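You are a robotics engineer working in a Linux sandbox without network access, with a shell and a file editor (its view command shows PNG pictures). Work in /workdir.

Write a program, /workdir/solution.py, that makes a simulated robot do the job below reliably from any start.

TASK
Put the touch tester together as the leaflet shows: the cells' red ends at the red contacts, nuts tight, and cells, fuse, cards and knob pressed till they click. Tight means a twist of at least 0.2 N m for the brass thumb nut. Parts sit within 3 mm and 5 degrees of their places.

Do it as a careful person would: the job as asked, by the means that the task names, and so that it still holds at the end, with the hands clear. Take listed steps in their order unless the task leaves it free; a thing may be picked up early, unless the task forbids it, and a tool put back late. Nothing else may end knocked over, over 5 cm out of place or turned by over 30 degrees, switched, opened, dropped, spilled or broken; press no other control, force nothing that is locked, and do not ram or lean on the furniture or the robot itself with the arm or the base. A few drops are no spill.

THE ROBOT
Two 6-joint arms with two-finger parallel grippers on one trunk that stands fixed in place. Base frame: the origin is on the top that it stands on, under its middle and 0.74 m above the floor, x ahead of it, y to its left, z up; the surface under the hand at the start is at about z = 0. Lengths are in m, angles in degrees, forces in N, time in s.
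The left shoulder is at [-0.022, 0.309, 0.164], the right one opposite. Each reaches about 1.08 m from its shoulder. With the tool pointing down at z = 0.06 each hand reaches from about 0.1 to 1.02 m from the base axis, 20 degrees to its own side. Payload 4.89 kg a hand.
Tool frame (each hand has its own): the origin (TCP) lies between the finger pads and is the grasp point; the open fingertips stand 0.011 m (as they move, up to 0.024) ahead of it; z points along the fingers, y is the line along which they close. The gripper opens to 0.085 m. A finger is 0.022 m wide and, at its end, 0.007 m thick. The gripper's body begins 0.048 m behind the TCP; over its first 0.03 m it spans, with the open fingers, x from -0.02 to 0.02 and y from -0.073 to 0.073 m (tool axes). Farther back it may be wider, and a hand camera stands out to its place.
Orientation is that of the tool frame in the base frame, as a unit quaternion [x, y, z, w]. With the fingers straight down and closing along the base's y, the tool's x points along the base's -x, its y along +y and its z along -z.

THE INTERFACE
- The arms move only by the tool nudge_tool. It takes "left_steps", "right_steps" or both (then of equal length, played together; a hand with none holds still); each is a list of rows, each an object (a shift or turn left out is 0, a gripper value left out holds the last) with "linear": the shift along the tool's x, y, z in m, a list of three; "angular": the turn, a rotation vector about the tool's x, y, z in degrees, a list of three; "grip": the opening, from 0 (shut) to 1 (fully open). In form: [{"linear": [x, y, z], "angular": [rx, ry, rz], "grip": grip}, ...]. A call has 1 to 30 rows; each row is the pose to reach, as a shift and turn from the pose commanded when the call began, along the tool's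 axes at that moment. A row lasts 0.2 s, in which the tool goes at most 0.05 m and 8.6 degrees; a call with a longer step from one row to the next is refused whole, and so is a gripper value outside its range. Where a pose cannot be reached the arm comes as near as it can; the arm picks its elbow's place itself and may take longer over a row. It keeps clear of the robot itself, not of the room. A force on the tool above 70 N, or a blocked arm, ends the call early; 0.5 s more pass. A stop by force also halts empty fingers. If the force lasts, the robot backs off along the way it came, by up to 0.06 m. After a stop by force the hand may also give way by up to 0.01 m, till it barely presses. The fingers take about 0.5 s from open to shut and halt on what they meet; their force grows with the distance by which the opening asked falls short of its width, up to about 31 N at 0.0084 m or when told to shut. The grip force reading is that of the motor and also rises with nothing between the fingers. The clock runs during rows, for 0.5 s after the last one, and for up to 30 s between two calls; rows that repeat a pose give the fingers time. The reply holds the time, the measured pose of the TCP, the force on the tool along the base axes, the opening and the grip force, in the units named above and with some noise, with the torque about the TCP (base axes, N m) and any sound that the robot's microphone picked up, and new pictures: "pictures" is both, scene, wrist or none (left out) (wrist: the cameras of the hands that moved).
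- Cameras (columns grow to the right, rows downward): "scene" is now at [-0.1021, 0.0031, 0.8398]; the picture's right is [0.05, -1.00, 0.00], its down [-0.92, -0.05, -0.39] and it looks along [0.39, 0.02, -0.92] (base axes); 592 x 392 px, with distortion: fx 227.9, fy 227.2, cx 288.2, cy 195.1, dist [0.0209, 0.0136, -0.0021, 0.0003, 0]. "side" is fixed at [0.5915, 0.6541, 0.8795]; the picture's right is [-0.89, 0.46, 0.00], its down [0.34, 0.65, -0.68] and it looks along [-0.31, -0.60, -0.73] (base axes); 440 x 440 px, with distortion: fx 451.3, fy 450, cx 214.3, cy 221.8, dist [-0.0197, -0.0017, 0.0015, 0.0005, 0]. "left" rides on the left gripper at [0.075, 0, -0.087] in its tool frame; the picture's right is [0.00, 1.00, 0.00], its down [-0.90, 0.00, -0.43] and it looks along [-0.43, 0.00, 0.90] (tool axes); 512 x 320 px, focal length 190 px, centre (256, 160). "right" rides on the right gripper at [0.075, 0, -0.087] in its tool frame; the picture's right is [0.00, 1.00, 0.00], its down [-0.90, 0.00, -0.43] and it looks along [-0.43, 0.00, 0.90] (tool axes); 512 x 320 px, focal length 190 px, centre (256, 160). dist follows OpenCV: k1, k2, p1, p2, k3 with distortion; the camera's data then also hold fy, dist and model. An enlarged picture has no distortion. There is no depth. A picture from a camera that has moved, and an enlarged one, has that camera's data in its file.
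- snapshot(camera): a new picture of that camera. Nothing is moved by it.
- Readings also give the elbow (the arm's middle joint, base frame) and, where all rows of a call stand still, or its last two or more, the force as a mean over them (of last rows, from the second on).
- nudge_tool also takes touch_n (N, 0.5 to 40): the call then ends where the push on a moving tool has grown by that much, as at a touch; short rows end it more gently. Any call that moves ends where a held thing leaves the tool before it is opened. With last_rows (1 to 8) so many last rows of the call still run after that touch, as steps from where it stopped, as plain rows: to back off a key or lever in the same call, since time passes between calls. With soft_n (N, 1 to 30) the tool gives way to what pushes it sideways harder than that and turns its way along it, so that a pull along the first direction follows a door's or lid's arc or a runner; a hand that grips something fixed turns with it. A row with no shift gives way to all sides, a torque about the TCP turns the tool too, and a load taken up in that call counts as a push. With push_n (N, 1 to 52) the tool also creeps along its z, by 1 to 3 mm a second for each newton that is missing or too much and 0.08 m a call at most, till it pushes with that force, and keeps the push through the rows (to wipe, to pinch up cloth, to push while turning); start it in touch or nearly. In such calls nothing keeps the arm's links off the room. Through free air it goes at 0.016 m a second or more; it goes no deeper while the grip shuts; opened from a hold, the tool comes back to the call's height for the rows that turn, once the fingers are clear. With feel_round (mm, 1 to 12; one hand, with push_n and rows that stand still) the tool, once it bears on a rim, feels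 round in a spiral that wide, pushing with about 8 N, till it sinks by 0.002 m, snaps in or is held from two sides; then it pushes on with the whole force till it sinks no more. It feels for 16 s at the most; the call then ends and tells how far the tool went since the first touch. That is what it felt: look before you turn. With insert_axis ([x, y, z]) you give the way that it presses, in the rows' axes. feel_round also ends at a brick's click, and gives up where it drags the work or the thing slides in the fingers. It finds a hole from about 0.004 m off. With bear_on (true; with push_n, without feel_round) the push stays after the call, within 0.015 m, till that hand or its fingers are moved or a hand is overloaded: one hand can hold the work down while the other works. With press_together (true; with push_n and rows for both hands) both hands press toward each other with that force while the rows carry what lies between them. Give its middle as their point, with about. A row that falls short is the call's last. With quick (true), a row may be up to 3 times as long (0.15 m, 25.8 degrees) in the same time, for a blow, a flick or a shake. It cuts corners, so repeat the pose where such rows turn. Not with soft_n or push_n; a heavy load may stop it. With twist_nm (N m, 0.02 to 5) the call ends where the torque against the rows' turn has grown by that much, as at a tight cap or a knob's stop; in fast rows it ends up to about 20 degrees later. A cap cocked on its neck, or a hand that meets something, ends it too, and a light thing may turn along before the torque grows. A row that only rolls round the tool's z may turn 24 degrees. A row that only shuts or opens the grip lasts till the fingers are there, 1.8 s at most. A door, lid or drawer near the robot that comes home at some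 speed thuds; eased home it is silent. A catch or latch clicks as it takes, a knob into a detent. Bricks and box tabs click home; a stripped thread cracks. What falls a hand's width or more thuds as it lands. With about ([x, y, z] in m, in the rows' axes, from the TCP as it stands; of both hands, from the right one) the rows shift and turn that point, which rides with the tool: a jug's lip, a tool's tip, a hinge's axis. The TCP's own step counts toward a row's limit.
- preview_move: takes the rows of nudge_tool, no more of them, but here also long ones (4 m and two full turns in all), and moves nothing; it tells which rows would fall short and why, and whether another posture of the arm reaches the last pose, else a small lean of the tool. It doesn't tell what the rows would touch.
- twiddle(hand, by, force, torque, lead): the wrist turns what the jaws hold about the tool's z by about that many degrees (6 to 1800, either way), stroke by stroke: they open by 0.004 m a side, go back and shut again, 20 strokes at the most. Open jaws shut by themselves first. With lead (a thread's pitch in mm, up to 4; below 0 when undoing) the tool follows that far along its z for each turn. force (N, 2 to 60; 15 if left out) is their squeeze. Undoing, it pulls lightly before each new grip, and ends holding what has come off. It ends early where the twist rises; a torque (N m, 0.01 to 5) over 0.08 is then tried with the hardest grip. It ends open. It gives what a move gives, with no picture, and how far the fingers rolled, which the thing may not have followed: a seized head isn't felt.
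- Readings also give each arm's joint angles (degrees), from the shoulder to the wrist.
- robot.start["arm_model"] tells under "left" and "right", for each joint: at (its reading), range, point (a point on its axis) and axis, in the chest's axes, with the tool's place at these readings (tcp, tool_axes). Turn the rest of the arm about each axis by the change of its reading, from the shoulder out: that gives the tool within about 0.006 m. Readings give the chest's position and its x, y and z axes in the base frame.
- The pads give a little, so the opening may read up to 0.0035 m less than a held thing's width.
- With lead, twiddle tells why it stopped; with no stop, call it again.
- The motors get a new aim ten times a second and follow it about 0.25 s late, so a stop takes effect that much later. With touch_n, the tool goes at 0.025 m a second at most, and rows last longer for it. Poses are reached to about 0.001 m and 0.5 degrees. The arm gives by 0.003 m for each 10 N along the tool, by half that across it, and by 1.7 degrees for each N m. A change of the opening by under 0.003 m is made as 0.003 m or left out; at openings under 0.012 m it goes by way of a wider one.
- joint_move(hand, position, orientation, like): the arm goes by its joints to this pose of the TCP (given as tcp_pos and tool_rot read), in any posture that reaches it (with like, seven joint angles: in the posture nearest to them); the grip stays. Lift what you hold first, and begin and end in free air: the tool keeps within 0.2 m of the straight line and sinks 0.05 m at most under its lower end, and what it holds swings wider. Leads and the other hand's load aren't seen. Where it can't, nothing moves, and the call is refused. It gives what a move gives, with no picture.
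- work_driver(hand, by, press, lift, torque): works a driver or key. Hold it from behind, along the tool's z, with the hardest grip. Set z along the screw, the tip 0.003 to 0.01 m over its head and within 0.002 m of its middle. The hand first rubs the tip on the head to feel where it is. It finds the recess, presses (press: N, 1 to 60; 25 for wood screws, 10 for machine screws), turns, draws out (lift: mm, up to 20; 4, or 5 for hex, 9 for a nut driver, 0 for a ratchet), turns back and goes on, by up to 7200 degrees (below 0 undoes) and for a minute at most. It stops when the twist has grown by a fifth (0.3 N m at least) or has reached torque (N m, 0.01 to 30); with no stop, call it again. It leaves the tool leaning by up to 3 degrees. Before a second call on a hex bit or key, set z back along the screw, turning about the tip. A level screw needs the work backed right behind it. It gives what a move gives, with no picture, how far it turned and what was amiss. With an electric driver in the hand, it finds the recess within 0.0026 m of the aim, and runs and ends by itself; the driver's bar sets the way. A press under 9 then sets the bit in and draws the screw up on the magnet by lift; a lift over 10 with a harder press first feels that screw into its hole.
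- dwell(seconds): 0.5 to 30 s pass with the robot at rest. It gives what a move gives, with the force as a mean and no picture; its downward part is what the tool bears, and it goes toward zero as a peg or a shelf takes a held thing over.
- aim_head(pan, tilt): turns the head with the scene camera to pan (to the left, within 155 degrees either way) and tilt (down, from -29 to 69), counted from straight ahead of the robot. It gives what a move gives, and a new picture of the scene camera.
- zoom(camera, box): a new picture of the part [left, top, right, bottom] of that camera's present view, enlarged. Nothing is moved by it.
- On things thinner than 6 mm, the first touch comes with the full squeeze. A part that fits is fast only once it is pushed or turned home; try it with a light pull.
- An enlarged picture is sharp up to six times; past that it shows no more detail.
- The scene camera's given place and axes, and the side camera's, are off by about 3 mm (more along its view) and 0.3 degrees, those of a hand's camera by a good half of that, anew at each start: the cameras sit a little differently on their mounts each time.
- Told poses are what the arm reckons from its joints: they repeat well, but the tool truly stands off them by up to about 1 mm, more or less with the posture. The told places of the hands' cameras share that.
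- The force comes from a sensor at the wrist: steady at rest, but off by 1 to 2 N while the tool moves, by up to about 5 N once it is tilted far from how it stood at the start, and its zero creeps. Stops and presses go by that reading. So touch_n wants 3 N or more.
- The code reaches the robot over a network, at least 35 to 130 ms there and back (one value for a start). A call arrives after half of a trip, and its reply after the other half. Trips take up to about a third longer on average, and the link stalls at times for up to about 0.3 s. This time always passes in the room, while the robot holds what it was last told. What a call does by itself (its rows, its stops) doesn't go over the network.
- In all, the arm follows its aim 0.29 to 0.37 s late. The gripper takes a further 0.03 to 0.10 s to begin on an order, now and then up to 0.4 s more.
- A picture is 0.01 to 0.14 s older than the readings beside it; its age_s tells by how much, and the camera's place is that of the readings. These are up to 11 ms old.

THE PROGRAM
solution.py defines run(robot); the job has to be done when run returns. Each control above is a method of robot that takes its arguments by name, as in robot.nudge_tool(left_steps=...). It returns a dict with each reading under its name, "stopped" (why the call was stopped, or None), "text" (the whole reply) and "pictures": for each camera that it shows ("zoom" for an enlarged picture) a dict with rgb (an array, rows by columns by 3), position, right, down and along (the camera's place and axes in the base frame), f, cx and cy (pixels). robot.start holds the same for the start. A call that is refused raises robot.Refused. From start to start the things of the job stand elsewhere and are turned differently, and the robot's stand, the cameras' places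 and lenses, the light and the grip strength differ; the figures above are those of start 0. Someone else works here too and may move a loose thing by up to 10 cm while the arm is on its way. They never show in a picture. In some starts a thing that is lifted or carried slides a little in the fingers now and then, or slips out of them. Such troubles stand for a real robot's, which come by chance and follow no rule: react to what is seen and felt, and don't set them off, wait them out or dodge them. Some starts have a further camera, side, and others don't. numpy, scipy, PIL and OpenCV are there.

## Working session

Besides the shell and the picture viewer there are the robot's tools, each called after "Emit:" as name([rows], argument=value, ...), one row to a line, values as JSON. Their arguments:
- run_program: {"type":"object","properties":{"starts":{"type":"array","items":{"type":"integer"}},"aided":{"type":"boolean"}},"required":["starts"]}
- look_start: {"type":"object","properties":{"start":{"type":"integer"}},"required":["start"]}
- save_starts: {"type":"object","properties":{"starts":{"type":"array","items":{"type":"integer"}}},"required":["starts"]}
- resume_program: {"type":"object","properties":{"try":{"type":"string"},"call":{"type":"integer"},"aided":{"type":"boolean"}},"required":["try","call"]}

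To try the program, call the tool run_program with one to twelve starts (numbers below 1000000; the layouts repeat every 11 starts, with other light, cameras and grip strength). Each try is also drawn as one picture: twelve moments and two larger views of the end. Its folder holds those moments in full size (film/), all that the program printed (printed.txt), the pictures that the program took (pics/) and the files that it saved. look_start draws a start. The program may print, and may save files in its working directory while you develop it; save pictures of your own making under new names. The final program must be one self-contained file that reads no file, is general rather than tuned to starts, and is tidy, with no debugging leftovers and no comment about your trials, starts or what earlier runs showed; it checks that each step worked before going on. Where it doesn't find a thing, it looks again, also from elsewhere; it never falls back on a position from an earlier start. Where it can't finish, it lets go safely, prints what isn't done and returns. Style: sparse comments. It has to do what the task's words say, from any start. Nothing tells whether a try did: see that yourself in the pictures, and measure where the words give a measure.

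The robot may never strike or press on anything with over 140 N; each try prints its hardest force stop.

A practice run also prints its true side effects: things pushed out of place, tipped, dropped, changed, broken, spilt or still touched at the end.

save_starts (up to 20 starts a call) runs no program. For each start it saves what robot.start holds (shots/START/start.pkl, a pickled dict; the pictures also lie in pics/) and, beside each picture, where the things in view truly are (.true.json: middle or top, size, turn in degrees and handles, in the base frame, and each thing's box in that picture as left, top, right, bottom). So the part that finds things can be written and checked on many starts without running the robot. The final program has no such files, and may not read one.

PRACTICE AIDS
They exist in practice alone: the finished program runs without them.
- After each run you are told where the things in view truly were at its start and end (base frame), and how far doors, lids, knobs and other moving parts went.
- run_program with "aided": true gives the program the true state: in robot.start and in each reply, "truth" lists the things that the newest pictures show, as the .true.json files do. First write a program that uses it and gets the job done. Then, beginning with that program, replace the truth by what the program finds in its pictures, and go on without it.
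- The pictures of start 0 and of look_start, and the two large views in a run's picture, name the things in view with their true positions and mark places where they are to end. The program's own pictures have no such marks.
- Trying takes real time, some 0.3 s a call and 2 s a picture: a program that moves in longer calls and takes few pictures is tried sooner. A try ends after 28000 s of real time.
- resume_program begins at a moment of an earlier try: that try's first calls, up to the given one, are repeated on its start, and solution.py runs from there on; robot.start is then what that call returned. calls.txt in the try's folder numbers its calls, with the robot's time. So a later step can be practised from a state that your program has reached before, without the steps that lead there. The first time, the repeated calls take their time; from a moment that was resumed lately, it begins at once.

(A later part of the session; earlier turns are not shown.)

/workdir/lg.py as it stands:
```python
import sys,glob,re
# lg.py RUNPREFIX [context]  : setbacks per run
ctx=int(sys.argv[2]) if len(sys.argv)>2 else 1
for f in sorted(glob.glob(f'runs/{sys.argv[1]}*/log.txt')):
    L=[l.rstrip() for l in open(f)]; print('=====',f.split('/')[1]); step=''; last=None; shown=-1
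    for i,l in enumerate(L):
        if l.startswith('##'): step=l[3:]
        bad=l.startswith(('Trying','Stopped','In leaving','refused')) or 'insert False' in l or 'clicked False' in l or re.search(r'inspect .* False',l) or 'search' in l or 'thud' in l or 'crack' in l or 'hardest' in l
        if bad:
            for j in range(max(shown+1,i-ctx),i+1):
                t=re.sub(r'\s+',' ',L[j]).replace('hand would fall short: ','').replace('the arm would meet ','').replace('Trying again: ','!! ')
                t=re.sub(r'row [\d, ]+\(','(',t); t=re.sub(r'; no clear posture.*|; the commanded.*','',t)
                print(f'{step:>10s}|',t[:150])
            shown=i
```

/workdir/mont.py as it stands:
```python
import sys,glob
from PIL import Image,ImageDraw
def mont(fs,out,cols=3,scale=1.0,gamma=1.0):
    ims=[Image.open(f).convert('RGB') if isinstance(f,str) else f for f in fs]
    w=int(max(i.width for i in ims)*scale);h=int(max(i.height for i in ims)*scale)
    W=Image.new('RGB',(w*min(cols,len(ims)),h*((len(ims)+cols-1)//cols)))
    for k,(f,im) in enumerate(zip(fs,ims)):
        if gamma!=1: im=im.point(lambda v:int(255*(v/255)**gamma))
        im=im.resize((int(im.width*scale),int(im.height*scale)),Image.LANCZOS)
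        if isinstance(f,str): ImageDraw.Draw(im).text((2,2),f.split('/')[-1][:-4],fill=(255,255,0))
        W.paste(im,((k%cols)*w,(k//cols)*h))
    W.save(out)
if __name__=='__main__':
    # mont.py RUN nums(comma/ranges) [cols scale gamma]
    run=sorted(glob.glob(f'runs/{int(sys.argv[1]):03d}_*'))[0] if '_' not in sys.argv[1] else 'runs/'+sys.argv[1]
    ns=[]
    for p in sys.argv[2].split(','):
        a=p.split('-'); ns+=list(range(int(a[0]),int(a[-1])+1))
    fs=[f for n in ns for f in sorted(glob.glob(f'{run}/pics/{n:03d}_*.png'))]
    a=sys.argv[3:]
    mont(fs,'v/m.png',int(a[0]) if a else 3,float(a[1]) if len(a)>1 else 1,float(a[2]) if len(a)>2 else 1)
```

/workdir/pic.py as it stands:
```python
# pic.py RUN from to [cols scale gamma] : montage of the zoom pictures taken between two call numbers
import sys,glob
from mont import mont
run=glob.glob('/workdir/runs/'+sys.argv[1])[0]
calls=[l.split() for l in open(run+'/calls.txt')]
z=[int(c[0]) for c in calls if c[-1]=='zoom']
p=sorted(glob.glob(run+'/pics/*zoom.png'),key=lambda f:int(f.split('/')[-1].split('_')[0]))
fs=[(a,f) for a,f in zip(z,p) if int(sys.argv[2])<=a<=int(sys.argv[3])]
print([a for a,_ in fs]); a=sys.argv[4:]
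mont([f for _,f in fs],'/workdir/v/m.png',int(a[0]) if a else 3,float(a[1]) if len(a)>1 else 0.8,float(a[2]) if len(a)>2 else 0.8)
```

Emit:
run_program(starts=[0,5,8,10,23,24,36,26,28,29,31], aided=true)

```text
start 0: the program ran to its end; ended at 1326 s after 708 calls; force stops 0; side effects: none; picture: runs/031_start0/film.png
truly, at the start (base frame, m): touch tester chassis middle [0.29, -0.072, 0.026], turned 2.0 degrees; main board middle [0.388, -0.285, 0.018], turned 83.0 degrees; tester cover middle [0.19, 0.16, 0.014], turned -80.0 degrees; cell middle [0.349, -0.478, 0.009], turned 29.0 degrees; cell middle [0.434, -0.414, 0.009], turned 166.0 degrees; brass thumb nut middle [0.171, 0.34, 0.007], turned 112.0 degrees; brass thumb nut middle [0.262, 0.338, 0.007], turned 140.0 degrees; round knob middle [0.218, 0.45, 0.008], turned -176.0 degrees; red model card middle [0.308, -0.242, 0.026], turned -90.0 degrees; blue model card middle [0.308, -0.338, 0.026], turned -90.0 degrees; yellow model card middle [0.308, -0.306, 0.026], turned -90.0 degrees; white model card middle [0.308, -0.211, 0.026], turned -90.0 degrees; tester leaflet middle [0.583, -0.031, 0.133], turned -81.0 degrees; sealed cragfil carton middle [0.623, -0.61, 0.052], turned -88.0 degrees; sealed cragfil carton middle [0.617, -0.485, 0.052], turned -92.0 degrees; sealed cragfil carton middle [0.621, -0.355, 0.052], turned -89.0 degrees
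truly, at the end (base frame, m): touch tester chassis middle [0.289, -0.07, 0.026], turned 2.0 degrees; main board middle [0.289, -0.041, 0.034], turned 2.0 degrees; tester cover middle [0.29, -0.071, 0.05], turned 2.0 degrees; cell middle [0.343, -0.121, 0.021], turned 2.0 degrees; cell middle [0.239, -0.124, 0.021], turned 2.0 degrees; brass thumb nut middle [0.202, -0.093, 0.046], turned 90.0 degrees; brass thumb nut middle [0.378, -0.087, 0.046], turned 91.0 degrees; round knob middle [0.349, -0.039, 0.049], turned 171.0 degrees; red model card middle [0.239, -0.042, 0.041], turned 1.0 degrees; blue model card middle [0.267, -0.041, 0.041], turned 2.0 degrees; yellow model card middle [0.294, -0.04, 0.041], turned 2.0 degrees; white model card middle [0.323, -0.04, 0.041], turned 2.0 degrees; sealed ampelvo carton middle [0.615, 0.515, 0.051], turned -90.0 degrees; sealed cragfil carton middle [0.617, -0.485, 0.052], turned -92.0 degrees; sealed cragfil carton middle [0.623, -0.61, 0.052], turned -88.0 degrees; cell rest middle [0.253, -0.425, 0.007], turned -90.0 degrees
left 0 setbacks 0 real 1438 []

start 5: the program ran to its end; ended at 1342 s after 761 calls; force stops 0; side effects: none; picture: runs/031_start5/film.png
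truly, at the start (base frame, m): touch tester chassis middle [0.175, -0.152, 0.026], turned -168.0 degrees; main board middle [0.199, -0.512, 0.031], turned 4.0 degrees; tester cover middle [0.244, 0.132, 0.014], turned -102.0 degrees; cell middle [0.231, -0.612, 0.009], turned 132.0 degrees; cell middle [0.336, -0.578, 0.009], turned 18.0 degrees; fuse middle [0.347, -0.464, 0.003], turned -13.0 degrees; brass thumb nut middle [0.071, 0.237, 0.007], turned 60.0 degrees; brass thumb nut middle [0.32, 0.313, 0.007], turned 165.0 degrees; round knob middle [0.383, 0.223, 0.008], turned 109.0 degrees; red model card middle [0.362, -0.235, 0.026], turned -88.0 degrees; blue model card middle [0.365, -0.331, 0.026], turned -88.0 degrees; yellow model card middle [0.364, -0.299, 0.026], turned -88.0 degrees; white model card middle [0.36, -0.204, 0.026], turned -88.0 degrees; tester leaflet middle [0.531, -0.146, 0.133], turned -88.0 degrees; sealed cragfil carton middle [0.617, -0.585, 0.052], turned -92.0 degrees; sealed cragfil carton middle [0.623, -0.71, 0.052], turned -88.0 degrees
truly, at the end (base frame, m): touch tester chassis middle [0.173, -0.154, 0.026], turned -167.0 degrees; main board middle [0.18, -0.183, 0.034], turned -166.0 degrees; tester cover middle [0.173, -0.153, 0.05], turned -166.0 degrees; cell middle [0.11, -0.115, 0.021], turned -167.0 degrees; cell middle [0.212, -0.091, 0.021], turned -166.0 degrees; fuse middle [0.161, -0.103, 0.021], turned 14.0 degrees; brass thumb nut middle [0.254, -0.114, 0.046], turned 58.0 degrees; brass thumb nut middle [0.083, -0.155, 0.046], turned 56.0 degrees; round knob middle [0.122, -0.197, 0.049], turned 95.0 degrees; red model card middle [0.229, -0.171, 0.041], turned 14.0 degrees; blue model card middle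 [0.202, -0.178, 0.041], turned 14.0 degrees; yellow model card middle [0.174, -0.184, 0.041], turned 14.0 degrees; white model card middle [0.147, -0.191, 0.041], turned 14.0 degrees; sealed cragfil carton middle [0.617, -0.585, 0.052], turned -92.0 degrees; sealed cragfil carton middle [0.621, -0.455, 0.052], turned -89.0 degrees; sealed ampelvo carton middle [0.615, 0.415, 0.051], turned -90.0 degrees
left 0 setbacks 2 real 1464 ['Trying again: the cell slipped out of the fingers.']

start 8: the program ran to its end; ended at 1345 s after 775 calls; force stops 0; side effects: none; picture: runs/031_start8/film.png
truly, at the start (base frame, m): touch tester chassis middle [0.229, 0.039, 0.026], turned -10.0 degrees; main board middle [0.096, -0.174, 0.02], turned 118.0 degrees; tester cover middle [0.234, 0.28, 0.014], turned -94.0 degrees; cell middle [0.401, -0.417, 0.009], turned -133.0 degrees; cell middle [0.416, -0.243, 0.009], turned 23.0 degrees; fuse middle [0.383, -0.155, 0.003], turned -159.0 degrees; brass thumb nut middle [0.01, 0.276, 0.007], turned 50.0 degrees; brass thumb nut middle [0.243, 0.55, 0.007], turned -168.0 degrees; round knob middle [0.161, 0.482, 0.008], turned 78.0 degrees; red model card middle [0.308, -0.142, 0.026], turned -90.0 degrees; blue model card middle [0.308, -0.238, 0.026], turned -90.0 degrees; yellow model card middle [0.308, -0.206, 0.026], turned -90.0 degrees; white model card middle [0.308, -0.111, 0.026], turned -90.0 degrees; tester leaflet middle [0.56, 0.04, 0.133], turned -78.0 degrees; sealed cragfil carton middle [0.617, -0.385, 0.052], turned -92.0 degrees; sealed cragfil carton middle [0.623, -0.51, 0.052], turned -88.0 degrees
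truly, at the end (base frame, m): touch tester chassis middle [0.228, 0.04, 0.026], turned -11.0 degrees; main board middle [0.233, 0.07, 0.034], turned -11.0 degrees; tester cover middle [0.227, 0.04, 0.05], turned -11.0 degrees; cell middle [0.27, -0.02, 0.021], turned -11.0 degrees; cell middle [0.167, -0.001, 0.021], turned -11.0 degrees; fuse middle [0.219, -0.011, 0.021], turned -10.0 degrees; brass thumb nut middle [0.138, 0.037, 0.046], turned 74.0 degrees; brass thumb nut middle [0.311, 0.004, 0.046], turned 74.0 degrees; round knob middle [0.292, 0.059, 0.049], turned -26.0 degrees; red model card middle [0.184, 0.079, 0.041], turned -11.0 degrees; blue model card middle [0.211, 0.074, 0.041], turned -10.0 degrees; yellow model card middle [0.239, 0.069, 0.041], turned -10.0 degrees; white model card middle [0.266, 0.064, 0.041], turned -11.0 degrees; sealed ampelvo carton middle [0.619, 0.49, 0.051], turned -88.0 degrees; sealed cragfil carton middle [0.623, -0.51, 0.052], turned -88.0 degrees; sealed ampelvo carton middle [0.615, 0.615, 0.051], turned -90.0 degrees
left 0 setbacks 1 real 1454 ['Trying again: there is no way to the nut.']

start 10: the program ran to its end; ended at 1601 s after 927 calls; force stops 0; side effects: none; picture: runs/031_start10/film.png
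truly, at the start (base frame, m): touch tester chassis middle [0.295, -0.161, 0.026], turned -94.0 degrees; main board middle [0.069, -0.584, 0.02], turned 84.0 degrees; tester cover middle [0.224, 0.131, 0.014], turned -110.0 degrees; cell middle [0.301, -0.588, 0.009], turned -41.0 degrees; cell middle [0.471, -0.497, 0.009], turned 83.0 degrees; fuse middle [0.386, -0.306, 0.003], turned -26.0 degrees; brass thumb nut middle [0.209, 0.341, 0.007], turned -160.0 degrees; brass thumb nut middle [0.46, 0.211, 0.007], turned -62.0 degrees; round knob middle [0.168, 0.292, 0.008], turned 54.0 degrees; red model card middle [0.304, -0.35, 0.026], turned -91.0 degrees; blue model card middle [0.303, -0.446, 0.026], turned -91.0 degrees; yellow model card middle [0.304, -0.414, 0.026], turned -91.0 degrees; white model card middle [0.304, -0.319, 0.026], turned -91.0 degrees; tester leaflet middle [0.553, -0.156, 0.133], turned -79.0 degrees; sealed cragfil carton middle [0.621, -0.455, 0.052], turned -89.0 degrees; slotted card holder middle [0.304, -0.382, 0.009], turned -91.0 degrees
truly, at the end (base frame, m): touch tester chassis middle [0.289, -0.166, 0.026], turned -95.0 degrees; main board middle [0.318, -0.169, 0.034], turned -95.0 degrees; tester cover middle [0.288, -0.167, 0.05], turned -95.0 degrees; cell middle [0.241, -0.11, 0.021], turned -95.0 degrees; cell middle [0.233, -0.214, 0.021], turned -95.0 degrees; fuse middle [0.237, -0.162, 0.021], turned -95.0 degrees; brass thumb nut middle [0.276, -0.077, 0.046], turned 146.0 degrees; brass thumb nut middle [0.262, -0.252, 0.046], turned 86.0 degrees; round knob middle [0.313, -0.229, 0.049], turned 158.0 degrees; red model card middle [0.322, -0.119, 0.041], turned -95.0 degrees; blue model card middle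 [0.32, -0.147, 0.041], turned -95.0 degrees; yellow model card middle [0.318, -0.175, 0.041], turned -95.0 degrees; white model card middle [0.316, -0.203, 0.041], turned -95.0 degrees; sealed cragfil carton middle [0.617, -0.585, 0.052], turned -93.0 degrees; sealed cragfil carton middle [0.621, -0.455, 0.052], turned -89.0 degrees; slotted card holder middle [0.304, -0.382, 0.009], turned -91.0 degrees
left 0 setbacks 3 real 1678 ['Trying again: the right arm was stopped on its way: stopped in row 5 (right hand): the held thing left the too']

start 23: the program ran to its end; ended at 398 s after 347 calls; force stops 0; side effects: none; picture: runs/031_start23/film.png
truly, at the start (base frame, m): touch tester chassis middle [0.218, 0.006, 0.026], turned -18.0 degrees; main board middle [0.04, -0.215, 0.028], turned -3.0 degrees; tester cover middle [0.218, 0.249, 0.014], turned -88.0 degrees; cell middle [0.288, -0.458, 0.009], turned -126.0 degrees; cell middle [0.345, -0.406, 0.009], turned 40.0 degrees; fuse middle [0.362, -0.248, 0.003], turned 127.0 degrees; brass thumb nut middle [0.288, 0.418, 0.007], turned -91.0 degrees; brass thumb nut middle [0.24, 0.515, 0.007], turned -4.0 degrees; round knob middle [0.349, 0.426, 0.008], turned -157.0 degrees; red model card middle [0.247, -0.183, 0.026], turned -87.0 degrees; blue model card middle [0.252, -0.278, 0.026], turned -87.0 degrees; yellow model card middle [0.25, -0.246, 0.026], turned -87.0 degrees; white model card middle [0.246, -0.151, 0.026], turned -87.0 degrees; tester leaflet middle [0.514, 0.012, 0.133], turned -104.0 degrees; sealed cragfil carton middle [0.567, -0.435, 0.052], turned -92.0 degrees; sealed cragfil carton middle [0.571, -0.305, 0.052], turned -89.0 degrees
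truly, at the end (base frame, m): touch tester chassis middle [0.218, 0.006, 0.026], turned -18.0 degrees; main board middle [0.227, 0.034, 0.034], turned -18.0 degrees; tester cover middle [0.218, 0.249, 0.014], turned -88.0 degrees; cell middle [0.288, -0.458, 0.009], turned -126.0 degrees; cell middle [0.123, -0.035, 0.041], turned 64.0 degrees; fuse middle [0.362, -0.248, 0.003], turned 127.0 degrees; brass thumb nut middle [0.288, 0.418, 0.007], turned -91.0 degrees; brass thumb nut middle [0.24, 0.515, 0.007], turned -4.0 degrees; round knob middle [0.349, 0.426, 0.008], turned -157.0 degrees; red model card middle [0.247, -0.183, 0.026], turned -87.0 degrees; blue model card middle [0.252, -0.278, 0.026], turned -87.0 degrees; yellow model card middle [0.25, -0.246, 0.026], turned -87.0 degrees; white model card middle [0.246, -0.151, 0.026], turned -87.0 degrees; sealed ampelvo carton middle [0.565, 0.565, 0.051], turned -90.0 degrees; sealed cragfil carton middle [0.573, -0.56, 0.052], turned -88.0 degrees; sealed ampelvo carton middle [0.569, 0.44, 0.051], turned -88.0 degrees
left 11 setbacks 4 real 428 ['Stopped: the cell cannot be found. Not fitted: cell, cell, fuse, cover, nut, nut, red card, blue card, yellow ']

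start 24: the program ran to its end; ended at 1312 s after 720 calls; force stops 0; side effects: none; picture: runs/031_start24/film.png
truly, at the start (base frame, m): touch tester chassis middle [0.308, 0.058, 0.026], turned -82.0 degrees; main board middle [0.083, -0.174, 0.026], turned -84.0 degrees; tester cover middle [0.309, 0.31, 0.014], turned -7.0 degrees; cell middle [0.16, -0.343, 0.009], turned 65.0 degrees; cell middle [0.254, -0.208, 0.009], turned 116.0 degrees; fuse middle [0.293, -0.132, 0.003], turned -85.0 degrees; brass thumb nut middle [0.355, 0.555, 0.007], turned 74.0 degrees; brass thumb nut middle [0.376, 0.473, 0.007], turned 126.0 degrees; round knob middle [0.199, 0.441, 0.008], turned -107.0 degrees; red model card middle [0.387, -0.147, 0.026], turned -82.0 degrees; blue model card middle [0.401, -0.242, 0.026], turned -82.0 degrees; yellow model card middle [0.396, -0.21, 0.026], turned -82.0 degrees; white model card middle [0.382, -0.116, 0.026], turned -82.0 degrees; sealed ampelvo carton middle [0.611, 0.36, 0.051], turned -92.0 degrees; sealed cragfil carton middle [0.621, -0.255, 0.052], turned -89.0 degrees; sealed ampelvo carton middle [0.619, 0.49, 0.051], turned -88.0 degrees
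truly, at the end (base frame, m): touch tester chassis middle [0.308, 0.059, 0.026], turned -82.0 degrees; main board middle [0.337, 0.063, 0.034], turned -82.0 degrees; tester cover middle [0.308, 0.059, 0.05], turned -82.0 degrees; brass thumb nut middle [0.3, -0.031, 0.046], turned -41.0 degrees; brass thumb nut middle [0.275, 0.143, 0.046], turned 50.0 degrees; round knob middle [0.346, 0.004, 0.049], turned 168.0 degrees; red model card middle [0.33, 0.113, 0.041], turned -82.0 degrees; blue model card middle [0.334, 0.085, 0.041], turned -82.0 degrees; yellow model card middle [0.338, 0.058, 0.041], turned -82.0 degrees; white model card middle [0.342, 0.03, 0.041], turned -82.0 degrees; sealed cragfil carton middle [0.623, -0.51, 0.052], turned -88.0 degrees; sealed ampelvo carton middle [0.619, 0.49, 0.051], turned -88.0 degrees; sealed ampelvo carton middle [0.615, 0.615, 0.051], turned -90.0 degrees; sealed cragfil carton middle [0.617, -0.385, 0.052], turned -93.0 degrees; sealed ampelvo carton middle [0.611, 0.36, 0.051], turned -92.0 degrees; cell rest middle [0.253, -0.325, 0.007], turned -90.0 degrees
left 0 setbacks 0 real 1491 []

start 36: the program ran to its end; ended at 1376 s after 800 calls; force stops 0; side effects: none; picture: runs/031_start36/film.png
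truly, at the start (base frame, m): touch tester chassis middle [0.3, 0.01, 0.026], turned -91.0 degrees; main board middle [0.111, -0.165, 0.018], turned -88.0 degrees; tester cover middle [0.329, 0.267, 0.014], turned -13.0 degrees; cell middle [0.189, -0.377, 0.009], turned 67.0 degrees; cell middle [0.323, -0.445, 0.011], turned -66.0 degrees; fuse middle [0.434, -0.132, 0.003], turned 59.0 degrees; brass thumb nut middle [0.062, 0.19, 0.007], turned 105.0 degrees; brass thumb nut middle [0.22, 0.449, 0.007], turned 23.0 degrees; round knob middle [0.116, 0.317, 0.008], turned 15.0 degrees; red model card middle [0.322, -0.204, 0.026], turned -88.0 degrees; blue model card middle [0.326, -0.3, 0.026], turned -88.0 degrees; yellow model card middle [0.324, -0.268, 0.026], turned -88.0 degrees; white model card middle [0.32, -0.173, 0.026], turned -88.0 degrees; tester leaflet middle [0.574, -0.006, 0.133], turned -89.0 degrees; sealed cragfil carton middle [0.623, -0.56, 0.052], turned -88.0 degrees; sealed cragfil carton middle [0.617, -0.435, 0.052], turned -92.0 degrees
truly, at the end (base frame, m): touch tester chassis middle [0.298, 0.01, 0.026], turned -91.0 degrees; main board middle [0.328, 0.01, 0.034], turned -91.0 degrees; tester cover middle [0.297, 0.01, 0.05], turned -91.0 degrees; cell middle [0.247, 0.063, 0.021], turned -91.0 degrees; cell middle [0.245, -0.041, 0.021], turned -91.0 degrees; fuse middle [0.246, 0.011, 0.021], turned 89.0 degrees; brass thumb nut middle [0.279, 0.099, 0.046], turned 131.0 degrees; brass thumb nut middle [0.277, -0.077, 0.046], turned -66.0 degrees; round knob middle [0.285, 0.24, 0.011], turned -54.0 degrees; red model card middle [0.329, 0.06, 0.041], turned -91.0 degrees; blue model card middle [0.328, 0.032, 0.041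], turned -91.0 degrees; yellow model card middle [0.328, 0.004, 0.041], turned -91.0 degrees; white model card middle [0.327, -0.024, 0.041], turned -91.0 degrees; sealed ampelvo carton middle [0.615, 0.565, 0.051], turned -90.0 degrees; cell rest middle [0.362, -0.388, 0.007], turned -81.0 degrees; sealed cragfil carton middle [0.623, -0.56, 0.052], turned -88.0 degrees
left 1 setbacks 13 real 1477 ['Stopped: the knob could not be fitted. Not fitted: knob.']

start 26: the program ran to its end; ended at 671 s after 420 calls; force stops 0; side effects: none; picture: runs/031_start26/film.png
truly, at the start (base frame, m): touch tester chassis middle [0.306, -0.057, 0.026], turned 178.0 degrees; main board middle [0.068, -0.134, 0.028], turned -146.0 degrees; tester cover middle [0.198, 0.223, 0.014], turned -171.0 degrees; cell middle [0.303, -0.42, 0.013], turned -3.0 degrees; cell middle [0.402, -0.4, 0.009], turned 12.0 degrees; fuse middle [0.358, -0.265, 0.003], turned -152.0 degrees; brass thumb nut middle [0.194, 0.394, 0.007], turned -33.0 degrees; brass thumb nut middle [0.319, 0.423, 0.007], turned -95.0 degrees; round knob middle [0.403, 0.342, 0.008], turned 100.0 degrees; red model card middle [0.3, -0.245, 0.026], turned -94.0 degrees; blue model card middle [0.294, -0.34, 0.026], turned -94.0 degrees; yellow model card middle [0.296, -0.308, 0.026], turned -94.0 degrees; white model card middle [0.302, -0.214, 0.026], turned -94.0 degrees; tester leaflet middle [0.592, -0.062, 0.133], turned -84.0 degrees; sealed cragfil carton middle [0.621, -0.355, 0.052], turned -89.0 degrees; sealed cragfil carton middle [0.617, -0.485, 0.052], turned -92.0 degrees
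truly, at the end (base frame, m): touch tester chassis middle [0.306, -0.057, 0.026], turned 178.0 degrees; main board middle [0.305, -0.087, 0.034], turned 178.0 degrees; tester cover middle [0.198, 0.223, 0.014], turned -171.0 degrees; cell middle [0.303, -0.42, 0.013], turned -3.0 degrees; cell middle [0.36, -0.007, 0.021], turned 177.0 degrees; fuse middle [0.358, -0.265, 0.003], turned -152.0 degrees; brass thumb nut middle [0.194, 0.394, 0.007], turned -33.0 degrees; brass thumb nut middle [0.319, 0.423, 0.007], turned -95.0 degrees; round knob middle [0.403, 0.342, 0.008], turned 100.0 degrees; red model card middle [0.3, -0.245, 0.026], turned -94.0 degrees; blue model card middle [0.294, -0.34, 0.026], turned -94.0 degrees; yellow model card middle [0.296, -0.308, 0.026], turned -94.0 degrees; white model card middle [0.302, -0.214, 0.026], turned -94.0 degrees; sealed ampelvo carton middle [0.615, 0.515, 0.051], turned -90.0 degrees; sealed cragfil carton middle [0.617, -0.485, 0.052], turned -92.0 degrees; cell rest middle [0.287, -0.418, 0.007], turned -97.0 degrees
left 10 setbacks 15 real 688 ['Stopped: the cell could not be fitted. Not fitted: cell, fuse, cover, nut, nut, red card, blue card, yellow ca']

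start 28: the program ran to its end; ended at 1349 s after 722 calls; force stops 0; side effects: none; picture: runs/031_start28/film.png
truly, at the start (base frame, m): touch tester chassis middle [0.296, -0.053, 0.026], turned -100.0 degrees; main board middle [0.087, -0.216, 0.031], turned -170.0 degrees; tester cover middle [0.329, 0.231, 0.014], turned 90.0 degrees; cell middle [0.355, -0.543, 0.009], turned -104.0 degrees; cell middle [0.428, -0.395, 0.009], turned 78.0 degrees; fuse middle [0.385, -0.245, 0.003], turned 77.0 degrees; brass thumb nut middle [0.096, 0.298, 0.007], turned 39.0 degrees; brass thumb nut middle [0.173, 0.187, 0.007], turned -100.0 degrees; round knob middle [0.192, 0.453, 0.008], turned 48.0 degrees; red model card middle [0.308, -0.242, 0.026], turned -90.0 degrees; blue model card middle [0.308, -0.338, 0.026], turned -90.0 degrees; yellow model card middle [0.308, -0.306, 0.026], turned -90.0 degrees; white model card middle [0.308, -0.211, 0.026], turned -90.0 degrees; tester leaflet middle [0.588, -0.051, 0.133], turned -87.0 degrees; sealed cragfil carton middle [0.617, -0.485, 0.052], turned -92.0 degrees; sealed cragfil carton middle [0.623, -0.61, 0.052], turned -88.0 degrees
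truly, at the end (base frame, m): touch tester chassis middle [0.295, -0.053, 0.026], turned -100.0 degrees; main board middle [0.325, -0.058, 0.034], turned -100.0 degrees; tester cover middle [0.296, -0.053, 0.05], turned -99.0 degrees; cell middle [0.253, 0.007, 0.021], turned -99.0 degrees; cell middle [0.235, -0.096, 0.021], turned -100.0 degrees; fuse middle [0.244, -0.044, 0.021], turned 80.0 degrees; brass thumb nut middle [0.261, -0.136, 0.046], turned 25.0 degrees; brass thumb nut middle [0.29, 0.037, 0.046], turned -120.0 degrees; round knob middle [0.315, -0.117, 0.049], turned -43.0 degrees; red model card middle [0.334, -0.008, 0.041], turned -99.0 degrees; blue model card middle [0.329, -0.036, 0.041], turned -99.0 degrees; yellow model card middle [0.324, -0.064, 0.041], turned -99.0 degrees; white model card middle [0.32, -0.091, 0.041], turned -99.0 degrees; sealed ampelvo carton middle [0.615, 0.515, 0.051], turned -90.0 degrees; sealed cragfil carton middle [0.617, -0.485, 0.052], turned -92.0 degrees; sealed cragfil carton middle [0.623, -0.61, 0.052], turned -88.0 degrees
left 0 setbacks 0 real 1483 []

start 29: the program ran to its end; ended at 1351 s after 721 calls; force stops 0; side effects: none; picture: runs/031_start29/film.png
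truly, at the start (base frame, m): touch tester chassis middle [0.22, 0.141, 0.026], turned -84.0 degrees; main board middle [0.124, -0.093, 0.025], turned -174.0 degrees; tester cover middle [0.297, 0.407, 0.014], turned 77.0 degrees; cell middle [0.11, -0.201, 0.009], turned 25.0 degrees; cell middle [0.249, -0.305, 0.009], turned -34.0 degrees; fuse middle [0.247, -0.076, 0.008], turned 0.0 degrees; brass thumb nut middle [0.257, 0.572, 0.007], turned 31.0 degrees; brass thumb nut middle [0.339, 0.57, 0.007], turned -79.0 degrees; round knob middle [0.382, 0.62, 0.008], turned 126.0 degrees; red model card middle [0.373, 0.02, 0.026], turned -90.0 degrees; blue model card middle [0.372, -0.076, 0.026], turned -90.0 degrees; yellow model card middle [0.372, -0.044, 0.026], turned -90.0 degrees; white model card middle [0.373, 0.051, 0.026], turned -90.0 degrees; tester leaflet middle [0.531, 0.162, 0.133], turned -87.0 degrees; sealed ampelvo carton middle [0.611, 0.46, 0.051], turned -92.0 degrees; slotted card holder middle [0.372, -0.013, 0.009], turned -90.0 degrees
truly, at the end (base frame, m): touch tester chassis middle [0.219, 0.142, 0.026], turned -84.0 degrees; main board middle [0.248, 0.145, 0.034], turned -84.0 degrees; tester cover middle [0.218, 0.142, 0.05], turned -84.0 degrees; fuse middle [0.167, 0.137, 0.021], turned -84.0 degrees; brass thumb nut middle [0.208, 0.052, 0.046], turned -104.0 degrees; brass thumb nut middle [0.19, 0.228, 0.046], turned 171.0 degrees; round knob middle [0.254, 0.086, 0.049], turned 4.0 degrees; red model card middle [0.243, 0.195, 0.041], turned -85.0 degrees; blue model card middle [0.246, 0.167, 0.041], turned -84.0 degrees; yellow model card middle [0.249, 0.139, 0.041], turned -84.0 degrees; white model card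 middle [0.251, 0.112, 0.041], turned -84.0 degrees; sealed ampelvo carton middle [0.611, 0.46, 0.051], turned -92.0 degrees; sealed ampelvo carton middle [0.619, 0.59, 0.051], turned -88.0 degrees; sealed cragfil carton middle [0.623, -0.41, 0.052], turned -88.0 degrees; sealed ampelvo carton middle [0.615, 0.715, 0.051], turned -90.0 degrees; sealed cragfil carton middle [0.617, -0.285, 0.052], turned -93.0 degrees
left 0 setbacks 0 real 1494 []

start 31: the program ran to its end; ended at 1468 s after 766 calls; force stops 0; side effects: none; picture: runs/031_start31/film.png
truly, at the start (base frame, m): touch tester chassis middle [0.257, 0.155, 0.026], turned 81.0 degrees; main board middle [0.142, -0.101, 0.026], turned -10.0 degrees; tester cover middle [0.247, 0.406, 0.014], turned -96.0 degrees; cell middle [0.126, -0.243, 0.013], turned -18.0 degrees; cell middle [0.47, -0.149, 0.009], turned 165.0 degrees; fuse middle [0.378, -0.039, 0.003], turned 79.0 degrees; brass thumb nut middle [0.217, 0.6, 0.007], turned -49.0 degrees; brass thumb nut middle [0.465, 0.462, 0.007], turned -16.0 degrees; round knob middle [0.323, 0.587, 0.008], turned -56.0 degrees; red model card middle [0.308, -0.038, 0.026], turned -84.0 degrees; blue model card middle [0.318, -0.134, 0.026], turned -84.0 degrees; yellow model card middle [0.315, -0.102, 0.026], turned -84.0 degrees; white model card middle [0.305, -0.007, 0.026], turned -84.0 degrees; tester leaflet middle [0.559, 0.165, 0.133], turned -94.0 degrees; sealed ampelvo carton middle [0.611, 0.46, 0.051], turned -92.0 degrees; sealed ampelvo carton middle [0.619, 0.59, 0.051], turned -88.0 degrees
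truly, at the end (base frame, m): touch tester chassis middle [0.256, 0.156, 0.026], turned 81.0 degrees; main board middle [0.226, 0.161, 0.034], turned 81.0 degrees; tester cover middle [0.256, 0.156, 0.05], turned 81.0 degrees; cell middle [0.299, 0.096, 0.021], turned 81.0 degrees; cell middle [0.315, 0.199, 0.021], turned 81.0 degrees; fuse middle [0.307, 0.148, 0.021], turned 81.0 degrees; brass thumb nut middle [0.262, 0.066, 0.046], turned -177.0 degrees; brass thumb nut middle [0.289, 0.24, 0.046], turned -59.0 degrees; round knob middle [0.236, 0.22, 0.049], turned 175.0 degrees; red model card middle [0.219, 0.111, 0.041], turned -99.0 degrees; blue model card middle [0.223, 0.139, 0.041], turned -99.0 degrees; yellow model card middle [0.227, 0.166, 0.041], turned -98.0 degrees; white model card middle [0.232, 0.194, 0.041], turned -99.0 degrees; sealed ampelvo carton middle [0.611, 0.46, 0.051], turned -92.0 degrees; sealed ampelvo carton middle [0.619, 0.59, 0.051], turned -88.0 degrees; sealed cragfil carton middle [0.623, -0.41, 0.052], turned -88.0 degrees
left 0 setbacks 0 real 1543 []
```

```bash
cd /workdir && cp -r src /tmp/src031 && python lg.py 031 2 | cut -c1-190
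```

```text
===== 031_start0
===== 031_start10
    1 cell|  [141] inspect cell right True [ 299.5 -587.7 9. ] [ 0. 0. -40.9] err [-1.8 0.5 0. ]
    1 cell|  [150] nudge_tool | stopped in (right hand): the held thing left the tool
    1 cell| !! the cell slipped out of the fingers.
    1 cell|  (touch ['', '[ 0.3 0.4 -0.4] F [-0.6 -0.6 0.3]'] w [85.2, 0.0] )
    1 cell|  [164] search cell [ 302.1 -587.7 9. ] [ 0. 0. -37.9]
   4 cover|  [379] gauge 0.87 slide [-0.4 0.1 3.4] [ 0.3 -0.5 -0.1] err [-0.7 -1. 0.5]
   4 cover|  [384] nudge_tool | the right tool went since the first touch: [-0.0014, -0.005, -0.0043]
   4 cover|  [385] insert False touch [0.1 0.1 7.6] F [ 0.1 -0.2 -2.2] end [-4.7 -6.1 32. ] F [-0.2 0. -3. ]
   4 cover|  [405] gauge 0.88 slide [-0.4 0.1 4.6] [ 0.1 -1.4 -0.1] err [-0.5 -1.3 1.5]
   4 cover|  [410] nudge_tool | the right tool went since the first touch: [-0.0015, -0.0028, -0.0152] / stopped in (right hand): it sank and bears again, or is h
   4 cover|  [411] insert False touch [-0.3 0.1 18.3] F [-0.6 0. -1.8] end [-2. -2.5 33.7] F [-0.6 -0.6 -2.8]
   4 cover|  [430] gauge 0.88 slide [-0.9 0.1 5. ] [-0.2 -2. 0. ] err [-0.1 -1.4 1.4]
   4 cover|  [435] nudge_tool | the right tool went since the first touch: [-0.0019, -0.0022, -0.0152] / stopped in (right hand): it sank and bears again, or is h
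   4 cover|  [436] insert False touch [ 0.6 -0.5 17.4] F [-0.9 -0.7 -1.3] end [-1.6 -2.1 33.9] F [-0.7 -0.2 -2.7]
   4 cover|  [443] gauge 0.87 slide [-1.1 0. 5.3] [-0.1 -2.7 0. ] err [-0.3 -0. 0.3]
   4 cover|  [447] laid down at [210. 119.]
   4 cover| !! the cover would not go into its seat.
     6 nut|  [582] inspect nut left True [460.8 210.4 0. ] [-0. 0. 43.4] err [ 0.8 -0.6 0. ]
     6 nut|  [595] took right w25.4/24.8 lean 20 c20
     6 nut|  [597] nudge_tool | heard: thud / stopped in (right hand): the held thing left the tool
     6 nut| !! the right arm was stopped on its way: stopped in (right hand): the held thing left the tool
     6 nut|  (touch ['[ 0.1 -0.3 0. ] F [-0.6 -0.8 -0.1]', '[-0.5 0.3 -0.1] F [0. 0.3 1.2]'] w [34.8, 0.0] )
     6 nut|  [614] search nut [420.2 248.7 14. ] [179.9 5.8 0. ]
===== 031_start23
   0 board| ## 0 board
   0 board|  [98] inspect board right True [ 42.6 -214.4 10.4] [ 1.5 -7.8 -2.5] err [0.2 0.2 0.2]
   0 board| !! there is no way to the board.
   0 board|  (touch ['', ''] w [52.6, 85.3] )
   0 board|  [109] inspect board right True [ 42.6 -214.2 10.2] [ 1.1 -7.7 -2.5] err [ 0.2 0.5 -0. ]
   0 board| !! there is no way to the board.
   0 board|  [145] gauge 0.60 slide [-0.4 -0. 0.8] [ 0.1 -2.3 0.2] err [-0.1 -1. 2.9]
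   0 board|  [150] nudge_tool | the right tool went since the first touch: [-0.0007, -0.0008, -0.0006] / stopped in (right hand): it sank and bears again, or is h
   0 board|  [151] insert False touch [-0.1 -0.4 3. ] F [-0.5 -0.2 1.6] end [-0.8 -1.3 52.3] F [-0.4 -0.1 -0.4]
    1 cell|  [193] took right w18/18.0 lean 0 c12
    1 cell|  [196] nudge_tool | stopped in (right hand): the held thing left the tool
    1 cell| !! the right arm was stopped on its way: stopped in (right hand): the held thing left the tool
    1 cell|  (touch ['', '[-0.5 -0.1 -0. ] F [0. 0. 0.9]'] w [52.6, 0.0] )
    1 cell| Stopped: the cell cannot be found. Not fitted: cell, cell, fuse, cover, nut, nut, red card, blue card, yellow card, white card, knob.
===== 031_start24
7 red card|  [510] gauge 0.64 slide [-0.1 0. -0.2] [ 0.1 3.3 -0. ] err [-0.8 -0. -0.1]
7 red card|  [515] nudge_tool | the right tool went since the first touch: [-0.001, -0.0017, -0.0115] / stopped in (right hand): it sank and bears again, or is he
7 red card|  [516] insert False touch [-0.2 -0. 17.8] F [-0.1 -0.2 1.1] end [-1.2 -1.7 54.5] F [ 0.4 -1. -0.2]
===== 031_start26
   0 board|  [103] took right w38.1/38.1 lean 4 c9
   0 board|  [105] nudge_tool | stopped in (right hand): the held thing left the tool
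   0 board| !! the right arm was stopped on its way: stopped in (right hand): the held thing left the tool
   0 board|  (touch ['', '[-0.1 -0.3 1.2] F [0.6 0.1 0.3]'] w [85.2, 0.0] )
   0 board|  [119] search board [149.6 -99.8 27.2] [ 15.4 -2.4 -160.8]
    1 cell| ## 1 cell
    1 cell|  [167] inspect cell right True [ 302.9 -419.7 13.3] [ 0. 1.1 -3.1] err [-0.5 0.3 0.3]
    1 cell| !! the fingers met something beside the cell.
    2 cell| ## 2 cell
    2 cell|  [227] inspect cell right True [ 303. -419.8 13.5] [ 0. 0.3 -2.9] err [-0.4 0.2 0.5]
    2 cell| !! the fingers met something beside the cell.
    2 cell|  (touch ['', '[ 0.1 0.4 11.2] F [-1.5 0.2 1.6]'] w [85.2, 32.0] )
    2 cell|  [244] inspect cell right True [ 302.7 -420.1 13.3] [ 0. 0.8 -2.9] err [-0.7 -0.1 0.3]
    2 cell| !! the fingers met something beside the cell.
    2 cell|  (touch ['', '[ 0.4 0.1 11.5] F [-0.5 0. 1.6]'] w [85.2, 32.0] )
    2 cell|  [260] inspect cell right True [ 303.1 -419.5 12.7] [ 0. 0.2 -2.9] err [-0.3 0.5 -0.3]
    2 cell| !! the fingers met something beside the cell.
    2 cell|  (touch ['', '[-0.3 -0.9 10.2] F [-0.7 1.2 1.2]'] w [85.2, 26.0] )
    2 cell|  [276] inspect cell right True [ 302.9 -419.3 13.3] [ 0. 0.3 -2.9] err [-0.5 -0.3 0.3]
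    2 cell| !! the fingers met something beside the cell.
    2 cell|  (touch ['', '[ 0.6 -0.1 10.5] F [0.1 0.4 2.3]'] w [85.2, 32.0] )
    2 cell|  [293] inspect cell right True [ 302.9 -419.9 13.7] [ 0. 0.2 -2.8] err [-0.5 -0.9 0.7]
    2 cell| !! the fingers met something beside the cell.
    2 cell|  (touch ['', '[ 0.3 0.3 11.1] F [-1.3 0.4 1.1]'] w [85.2, 32.0] )
    2 cell|  [309] inspect cell right True [ 302.8 -419.9 12.9] [ 0. 0.2 -2.8] err [-0.6 -0.9 -0.1]
    2 cell| !! the fingers met something beside the cell.
    2 cell|  (touch ['', '[ 0.1 -0.6 10.5] F [-1.5 0.3 2.7]'] w [85.2, 26.0] )
    2 cell|  [325] inspect cell right True [ 302.7 -419.4 13.2] [ 0. 0.3 -2.8] err [-0.7 -0.4 0.2]
    2 cell| !! the fingers met something beside the cell.
    2 cell|  (touch ['', '[ 0. 0.2 10.7] F [-0.1 1.1 2.1]'] w [85.2, 32.0] )
    2 cell|  [341] inspect cell right True [ 303. -419.3 12.6] [ 0. 0.1 -2.8] err [-0.4 -0.3 -0.4]
    2 cell| !! the fingers met something beside the cell.
    2 cell|  (touch ['', '[-0.1 -0. 10. ] F [-1.1 1.3 0.5]'] w [85.2, 26.0] )
    2 cell|  [358] inspect cell right True [ 302.8 -420.6 13.3] [ 0. 0.2 -3. ] err [-0.6 -0.6 0.3]
    2 cell| !! the fingers met something beside the cell.
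    2 cell|  (touch ['', '[ 1.5 -0.1 11.1] F [1.2 1.5 1.7]'] w [85.2, 32.0] )
    2 cell|  [374] inspect cell right True [ 302.7 -419.9 13. ] [ 0. 0.4 -3.1] err [-0.7 0.1 -0. ]
    2 cell| !! the fingers met something beside the cell.
    2 cell|  (touch ['', '[ 0.1 -0. 7.8] F [0.9 1. 2.3]'] w [85.2, 26.0] )
    2 cell|  [390] inspect cell right True [ 302.9 -419.8 12.7] [-0. -0. -2.9] err [-0.5 0.2 -0.3]
    2 cell| !! the fingers met something beside the cell.
    2 cell|  (touch ['', '[ 0.1 0.1 11.4] F [-1.4 -0.3 0.3]'] w [85.2, 26.0] )
    2 cell|  [406] inspect cell right True [ 302.6 -420.4 13.3] [ 0. 0.4 -2.9] err [-0.8 -0.4 0.3]
    2 cell| !! the fingers met something beside the cell.
    2 cell|  (touch ['', '[-0.4 0.5 11.7] F [-2.1 0.1 2.7]'] w [85.2, 32.0] )
    2 cell| Stopped: the cell could not be fitted. Not fitted: cell, fuse, cover, nut, nut, red card, blue card, yellow card, white card, knob.
===== 031_start28
===== 031_start29
===== 031_start31
   0 board|  [84] inspect chassis left True [257.1 154.7 0. ] [ 0. 0. 80.6] err [ 0.1 -0.3 -0.3]
   0 board| ## 0 board
   0 board|  [92] inspect board right False [ 144.3 -101.3 8.5] [ 1. -6.2 -10.3] err [ 0.3 -0.4 0.3]
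===== 031_start36
   4 cover|  [315] gauge 0.88 slide [-0. -0. 4.9] [ 0.1 0.5 -0. ] err [-0.7 0. -0.9]
   4 cover|  [320] nudge_tool | the left tool went since the first touch: [0.0005, -0.0007, -0.0052] / stopped in (left hand): it sank and bears again, or is held
   4 cover|  [321] insert False touch [-0.1 -0.1 15.1] F [ 0.1 -0.6 -2.3] end [ 0.6 -0.8 33.9] F [ 0. -0.5 -3.3]
   11 knob|  [692] gauge 0.80 slide [ 0.2 -0. 0.7] [-0. 0. -0.] err [-0.3 0. -0.3]
   11 knob|  [693] nudge_tool | stopped in (left hand): the held thing left the tool
   11 knob| !! the knob slipped out of the fingers.
   11 knob|  (touch ['[215.3 -86.9 -2.3] F [-0.2 2.2 1.6]', '[-0.7 -0.5 -0.5] F [0.3 0. 1. ]'] w [0.0, 0.0] )
   11 knob|  [708] search knob [283.5 239.5 16.1] [-178.2 -25.6 -0. ]
   11 knob|  [714] inspect knob left True [277.7 236.6 10.9] [-29.5 86.4 29.5] err [-0.9 1.5 -0.1]
   11 knob| !! the knob cannot be gripped where it lies.
   11 knob|  (touch ['[215.3 -86.9 -2.3] F [-0.2 2.2 1.6]', '[-0.7 -0.5 -0.5] F [0.3 0. 1. ]'] w [0.0, 0.0] )
   11 knob|  [722] inspect knob left True [277.1 235.6 10.9] [-30.7 86.1 30.7] err [-1.7 0.7 -0.1]
   11 knob| !! the knob cannot be gripped where it lies.
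   11 knob|  (touch ['[215.3 -86.9 -2.3] F [-0.2 2.2 1.6]', '[-0.7 -0.5 -0.5] F [0.3 0. 1. ]'] w [0.0, 0.0] )
   11 knob|  [730] inspect knob left True [277.1 235.5 10.9] [-31.4 86. 31.4] err [-1.8 0.7 -0.1]
   11 knob| !! the knob cannot be gripped where it lies.
   11 knob|  (touch ['[215.3 -86.9 -2.3] F [-0.2 2.2 1.6]', '[-0.7 -0.5 -0.5] F [0.3 0. 1. ]'] w [0.0, 0.0] )
   11 knob|  [738] inspect knob left True [277. 235.6 10.9] [-31.2 86. 31.2] err [-1.8 0.7 -0.1]
   11 knob| !! the knob cannot be gripped where it lies.
   11 knob|  (touch ['[215.3 -86.9 -2.3] F [-0.2 2.2 1.6]', '[-0.7 -0.5 -0.5] F [0.3 0. 1. ]'] w [0.0, 0.0] )
   11 knob|  [746] inspect knob left True [277.1 235.6 10.9] [-30.9 86.1 30.9] err [-1.7 0.7 -0.1]
   11 knob| !! the knob cannot be gripped where it lies.
   11 knob|  (touch ['[215.3 -86.9 -2.3] F [-0.2 2.2 1.6]', '[-0.7 -0.5 -0.5] F [0.3 0. 1. ]'] w [0.0, 0.0] )
   11 knob|  [754] inspect knob left True [277.5 235.9 10.9] [-30.5 86.2 30.5] err [-1.3 0.9 -0.1]
   11 knob| !! the knob cannot be gripped where it lies.
   11 knob|  (touch ['[215.3 -86.9 -2.3] F [-0.2 2.2 1.6]', '[-0.7 -0.5 -0.5] F [0.3 0. 1. ]'] w [0.0, 0.0] )
   11 knob|  [762] inspect knob left True [277.4 235.9 10.9] [-30.6 86.2 30.6] err [-1.4 0.9 -0.1]
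   11 knob| !! the knob cannot be gripped where it lies.
   11 knob|  (touch ['[215.3 -86.9 -2.3] F [-0.2 2.2 1.6]', '[-0.7 -0.5 -0.5] F [0.3 0. 1. ]'] w [0.0, 0.0] )
   11 knob|  [770] inspect knob left True [277.8 236.6 10.9] [-29.6 86.4 29.6] err [-0.9 1.5 -0.1]
   11 knob| !! the knob cannot be gripped where it lies.
   11 knob|  (touch ['[215.3 -86.9 -2.3] F [-0.2 2.2 1.6]', '[-0.7 -0.5 -0.5] F [0.3 0. 1. ]'] w [0.0, 0.0] )
   11 knob|  [778] inspect knob left True [277.2 235.6 10.9] [-31.2 86. 31.2] err [-1.7 0.8 -0.1]
   11 knob| !! the knob cannot be gripped where it lies.
   11 knob|  (touch ['[215.3 -86.9 -2.3] F [-0.2 2.2 1.6]', '[-0.7 -0.5 -0.5] F [0.3 0. 1. ]'] w [0.0, 0.0] )
   11 knob|  [786] inspect knob left True [277.2 235.9 10.9] [-29.8 86.4 29.8] err [-1.5 0.8 -0.1]
   11 knob| !! the knob cannot be gripped where it lies.
   11 knob|  (touch ['[215.3 -86.9 -2.3] F [-0.2 2.2 1.6]', '[-0.7 -0.5 -0.5] F [0.3 0. 1. ]'] w [0.0, 0.0] )
   11 knob|  [794] inspect knob left True [277.8 236.3 10.9] [-29.7 86.4 29.7] err [-0.9 1.2 -0.1]
   11 knob| !! the knob cannot be gripped where it lies.
   11 knob|  (touch ['[215.3 -86.9 -2.3] F [-0.2 2.2 1.6]', '[-0.7 -0.5 -0.5] F [0.3 0. 1. ]'] w [0.0, 0.0] )
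   11 knob| Stopped: the knob could not be fitted. Not fitted: knob.
===== 031_start5
   0 board|  [103] took right w38.1/38.1 lean 38 c17
   0 board|  [105] nudge_tool | stopped in (right hand): the held thing left the tool
   0 board| !! the right arm was stopped on its way: stopped in (right hand): the held thing left the tool
   0 board|  (touch ['', '[ 0.1 -0.3 -0.3] F [ 1.5 -0.3 1.4]'] w [85.3, 0.0] )
   0 board|  [119] search board [ 241.2 -525.7 13.6] [1. 0.1 6.8]
    1 cell|  [167] inspect cell right True [ 335.6 -578.3 9. ] [-0. 0. 17.9] err [-0.8 -0.4 0. ]
    1 cell|  [176] nudge_tool | stopped in (right hand): the held thing left the tool
    1 cell| !! the cell slipped out of the fingers.
    1 cell|  (touch ['', '[ 0.1 -0.2 1.7] F [ 0.5 -0.1 0.8]'] w [85.3, 0.0] )
    1 cell|  [190] search cell [ 335.5 -578.8 9. ] [-0. 0. 18.4]
===== 031_start8
    2 cell| == s2 178
    2 cell| ## 2 cell
    2 cell|  [185] inspect cell right False [ 400.7 -415.1 9. ] [ 0. 0. -133.1] err [67. 25.2 0. ]
    2 cell|  [195] inspect cell left False [ 400.7 -415.1 9. ] [ 0. 0. -133.1] err [67. 25.2 0. ]
    2 cell|  [211] search cell [ 333.9 -439.9 9. ] [ -0. -0. -148.9]
     5 nut| ## 5 nut
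     5 nut|  [370] inspect nut left True [ 8.5 275.4 0. ] [-0. -0. 5.4] err [-1.5 -0.6 0. ]
     5 nut| !! there is no way to the nut.
```

```bash
cd /workdir && python pic.py 031_start26 220 250 3 0.8 0.8; grep -n "cell" runs/031_start26/log.txt | head -5; sed -n 1,30p runs/031_start26/log.txt | cut -c1-200
```

```text
[224, 227, 232, 241, 244, 248]
15:## 1 cell
16: [167] inspect cell right True [ 302.9 -419.7   13.3] [ 0.   1.1 -3.1] err [-0.5  0.3  0.3]
17:Trying again: the fingers met something beside the cell.
19: [184] inspect cell right True [ 401.1 -400.9    9. ] [-0.   0.  12.1] err [-1.3 -1.   0. ]
26:## 2 cell
 [88] inspect chassis right True [306.2 -57.7   0. ] [  0.    0.  177.7] err [ 0.2 -0.7 -0.3]
## 0 board
 [94] inspect board right True [  69.9 -133.5   10.8] [ 9.900e+00  1.000e-01 -1.455e+02] err [-0.3 -0.2  0.5]
 [103] took right w38.1/38.1 lean 4 c9
  [105] nudge_tool | stopped in row 7 (right hand): the held thing left the tool; the commanded pose is now the measured one
Trying again: the right arm was stopped on its way: stopped in row 7 (right hand): the held thing left the tool; the commanded pose is now the measured one.
   (touch ['', '[-0.1 -0.3  1.2] F [0.6 0.1 0.3]'] w [85.2, 0.0] )
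 [119] search board [149.6 -99.8  27.2] [  15.4   -2.4 -160.8]
 [125] inspect board right True [ 149.6 -100.3   26.2] [  15.1   -3.8 -160.8] err [ 0.2 -1.  -0.2]
 [134] took right w38.1/38.1 lean 11 c11
 [150] gauge 0.58 slide [-0.2  0.   0.2] [-0.2 -0.2  0. ] err [ 0.6 -0.4  0.2]
 [154] insert True touch [0.2 0.1 0.3] F [ 0.3 -0.8  1.6] end [0.2 0.1 0.3] F [ 0.3 -0.8  1.6] 
 [160] observe [-0.1  0.1  0.5] [ 0.3  0.1 -0.2]
== s1 160
## 1 cell
 [167] inspect cell right True [ 302.9 -419.7   13.3] [ 0.   1.1 -3.1] err [-0.5  0.3  0.3]
Trying again: the fingers met something beside the cell.
   (touch ['', '[-0.3 -0.4 11.5] F [-1.5 -0.3  2.4]'] w [85.2, 32.0] )
 [184] inspect cell right True [ 401.1 -400.9    9. ] [-0.   0.  12.1] err [-1.3 -1.   0. ]
 [193] took right w18/18.0 lean 0 c1
 [204] gauge 0.64 slide [0.  0.  0.6] [-0.  -0.7  0. ] err [ 0.3 -0.2 -0.1]
  [208] nudge_tool | heard: snap
 [208] insert True touch [0.6 0.3 0.1] F [ 1.  -0.2  0.7] end [0.6 0.3 0.1] F [ 1.  -0.2  0.7] heard: snap
 [221] pressed right h -0.7 clicked True
== s2 221
## 2 cell
 [227] inspect cell right True [ 303.  -419.8   13.5] [ 0.   0.3 -2.9] err [-0.4  0.2  0.5]
Trying again: the fingers met something beside the cell.
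   (touch ['', '[ 0.1  0.4 11.2] F [-1.5  0.2  1.6]'] w [85.2, 32.0] )
 [244] inspect cell right True [ 302.7 -420.1   13.3] [ 0.   0.8 -2.9] err [-0.7 -0.1  0.3]
```

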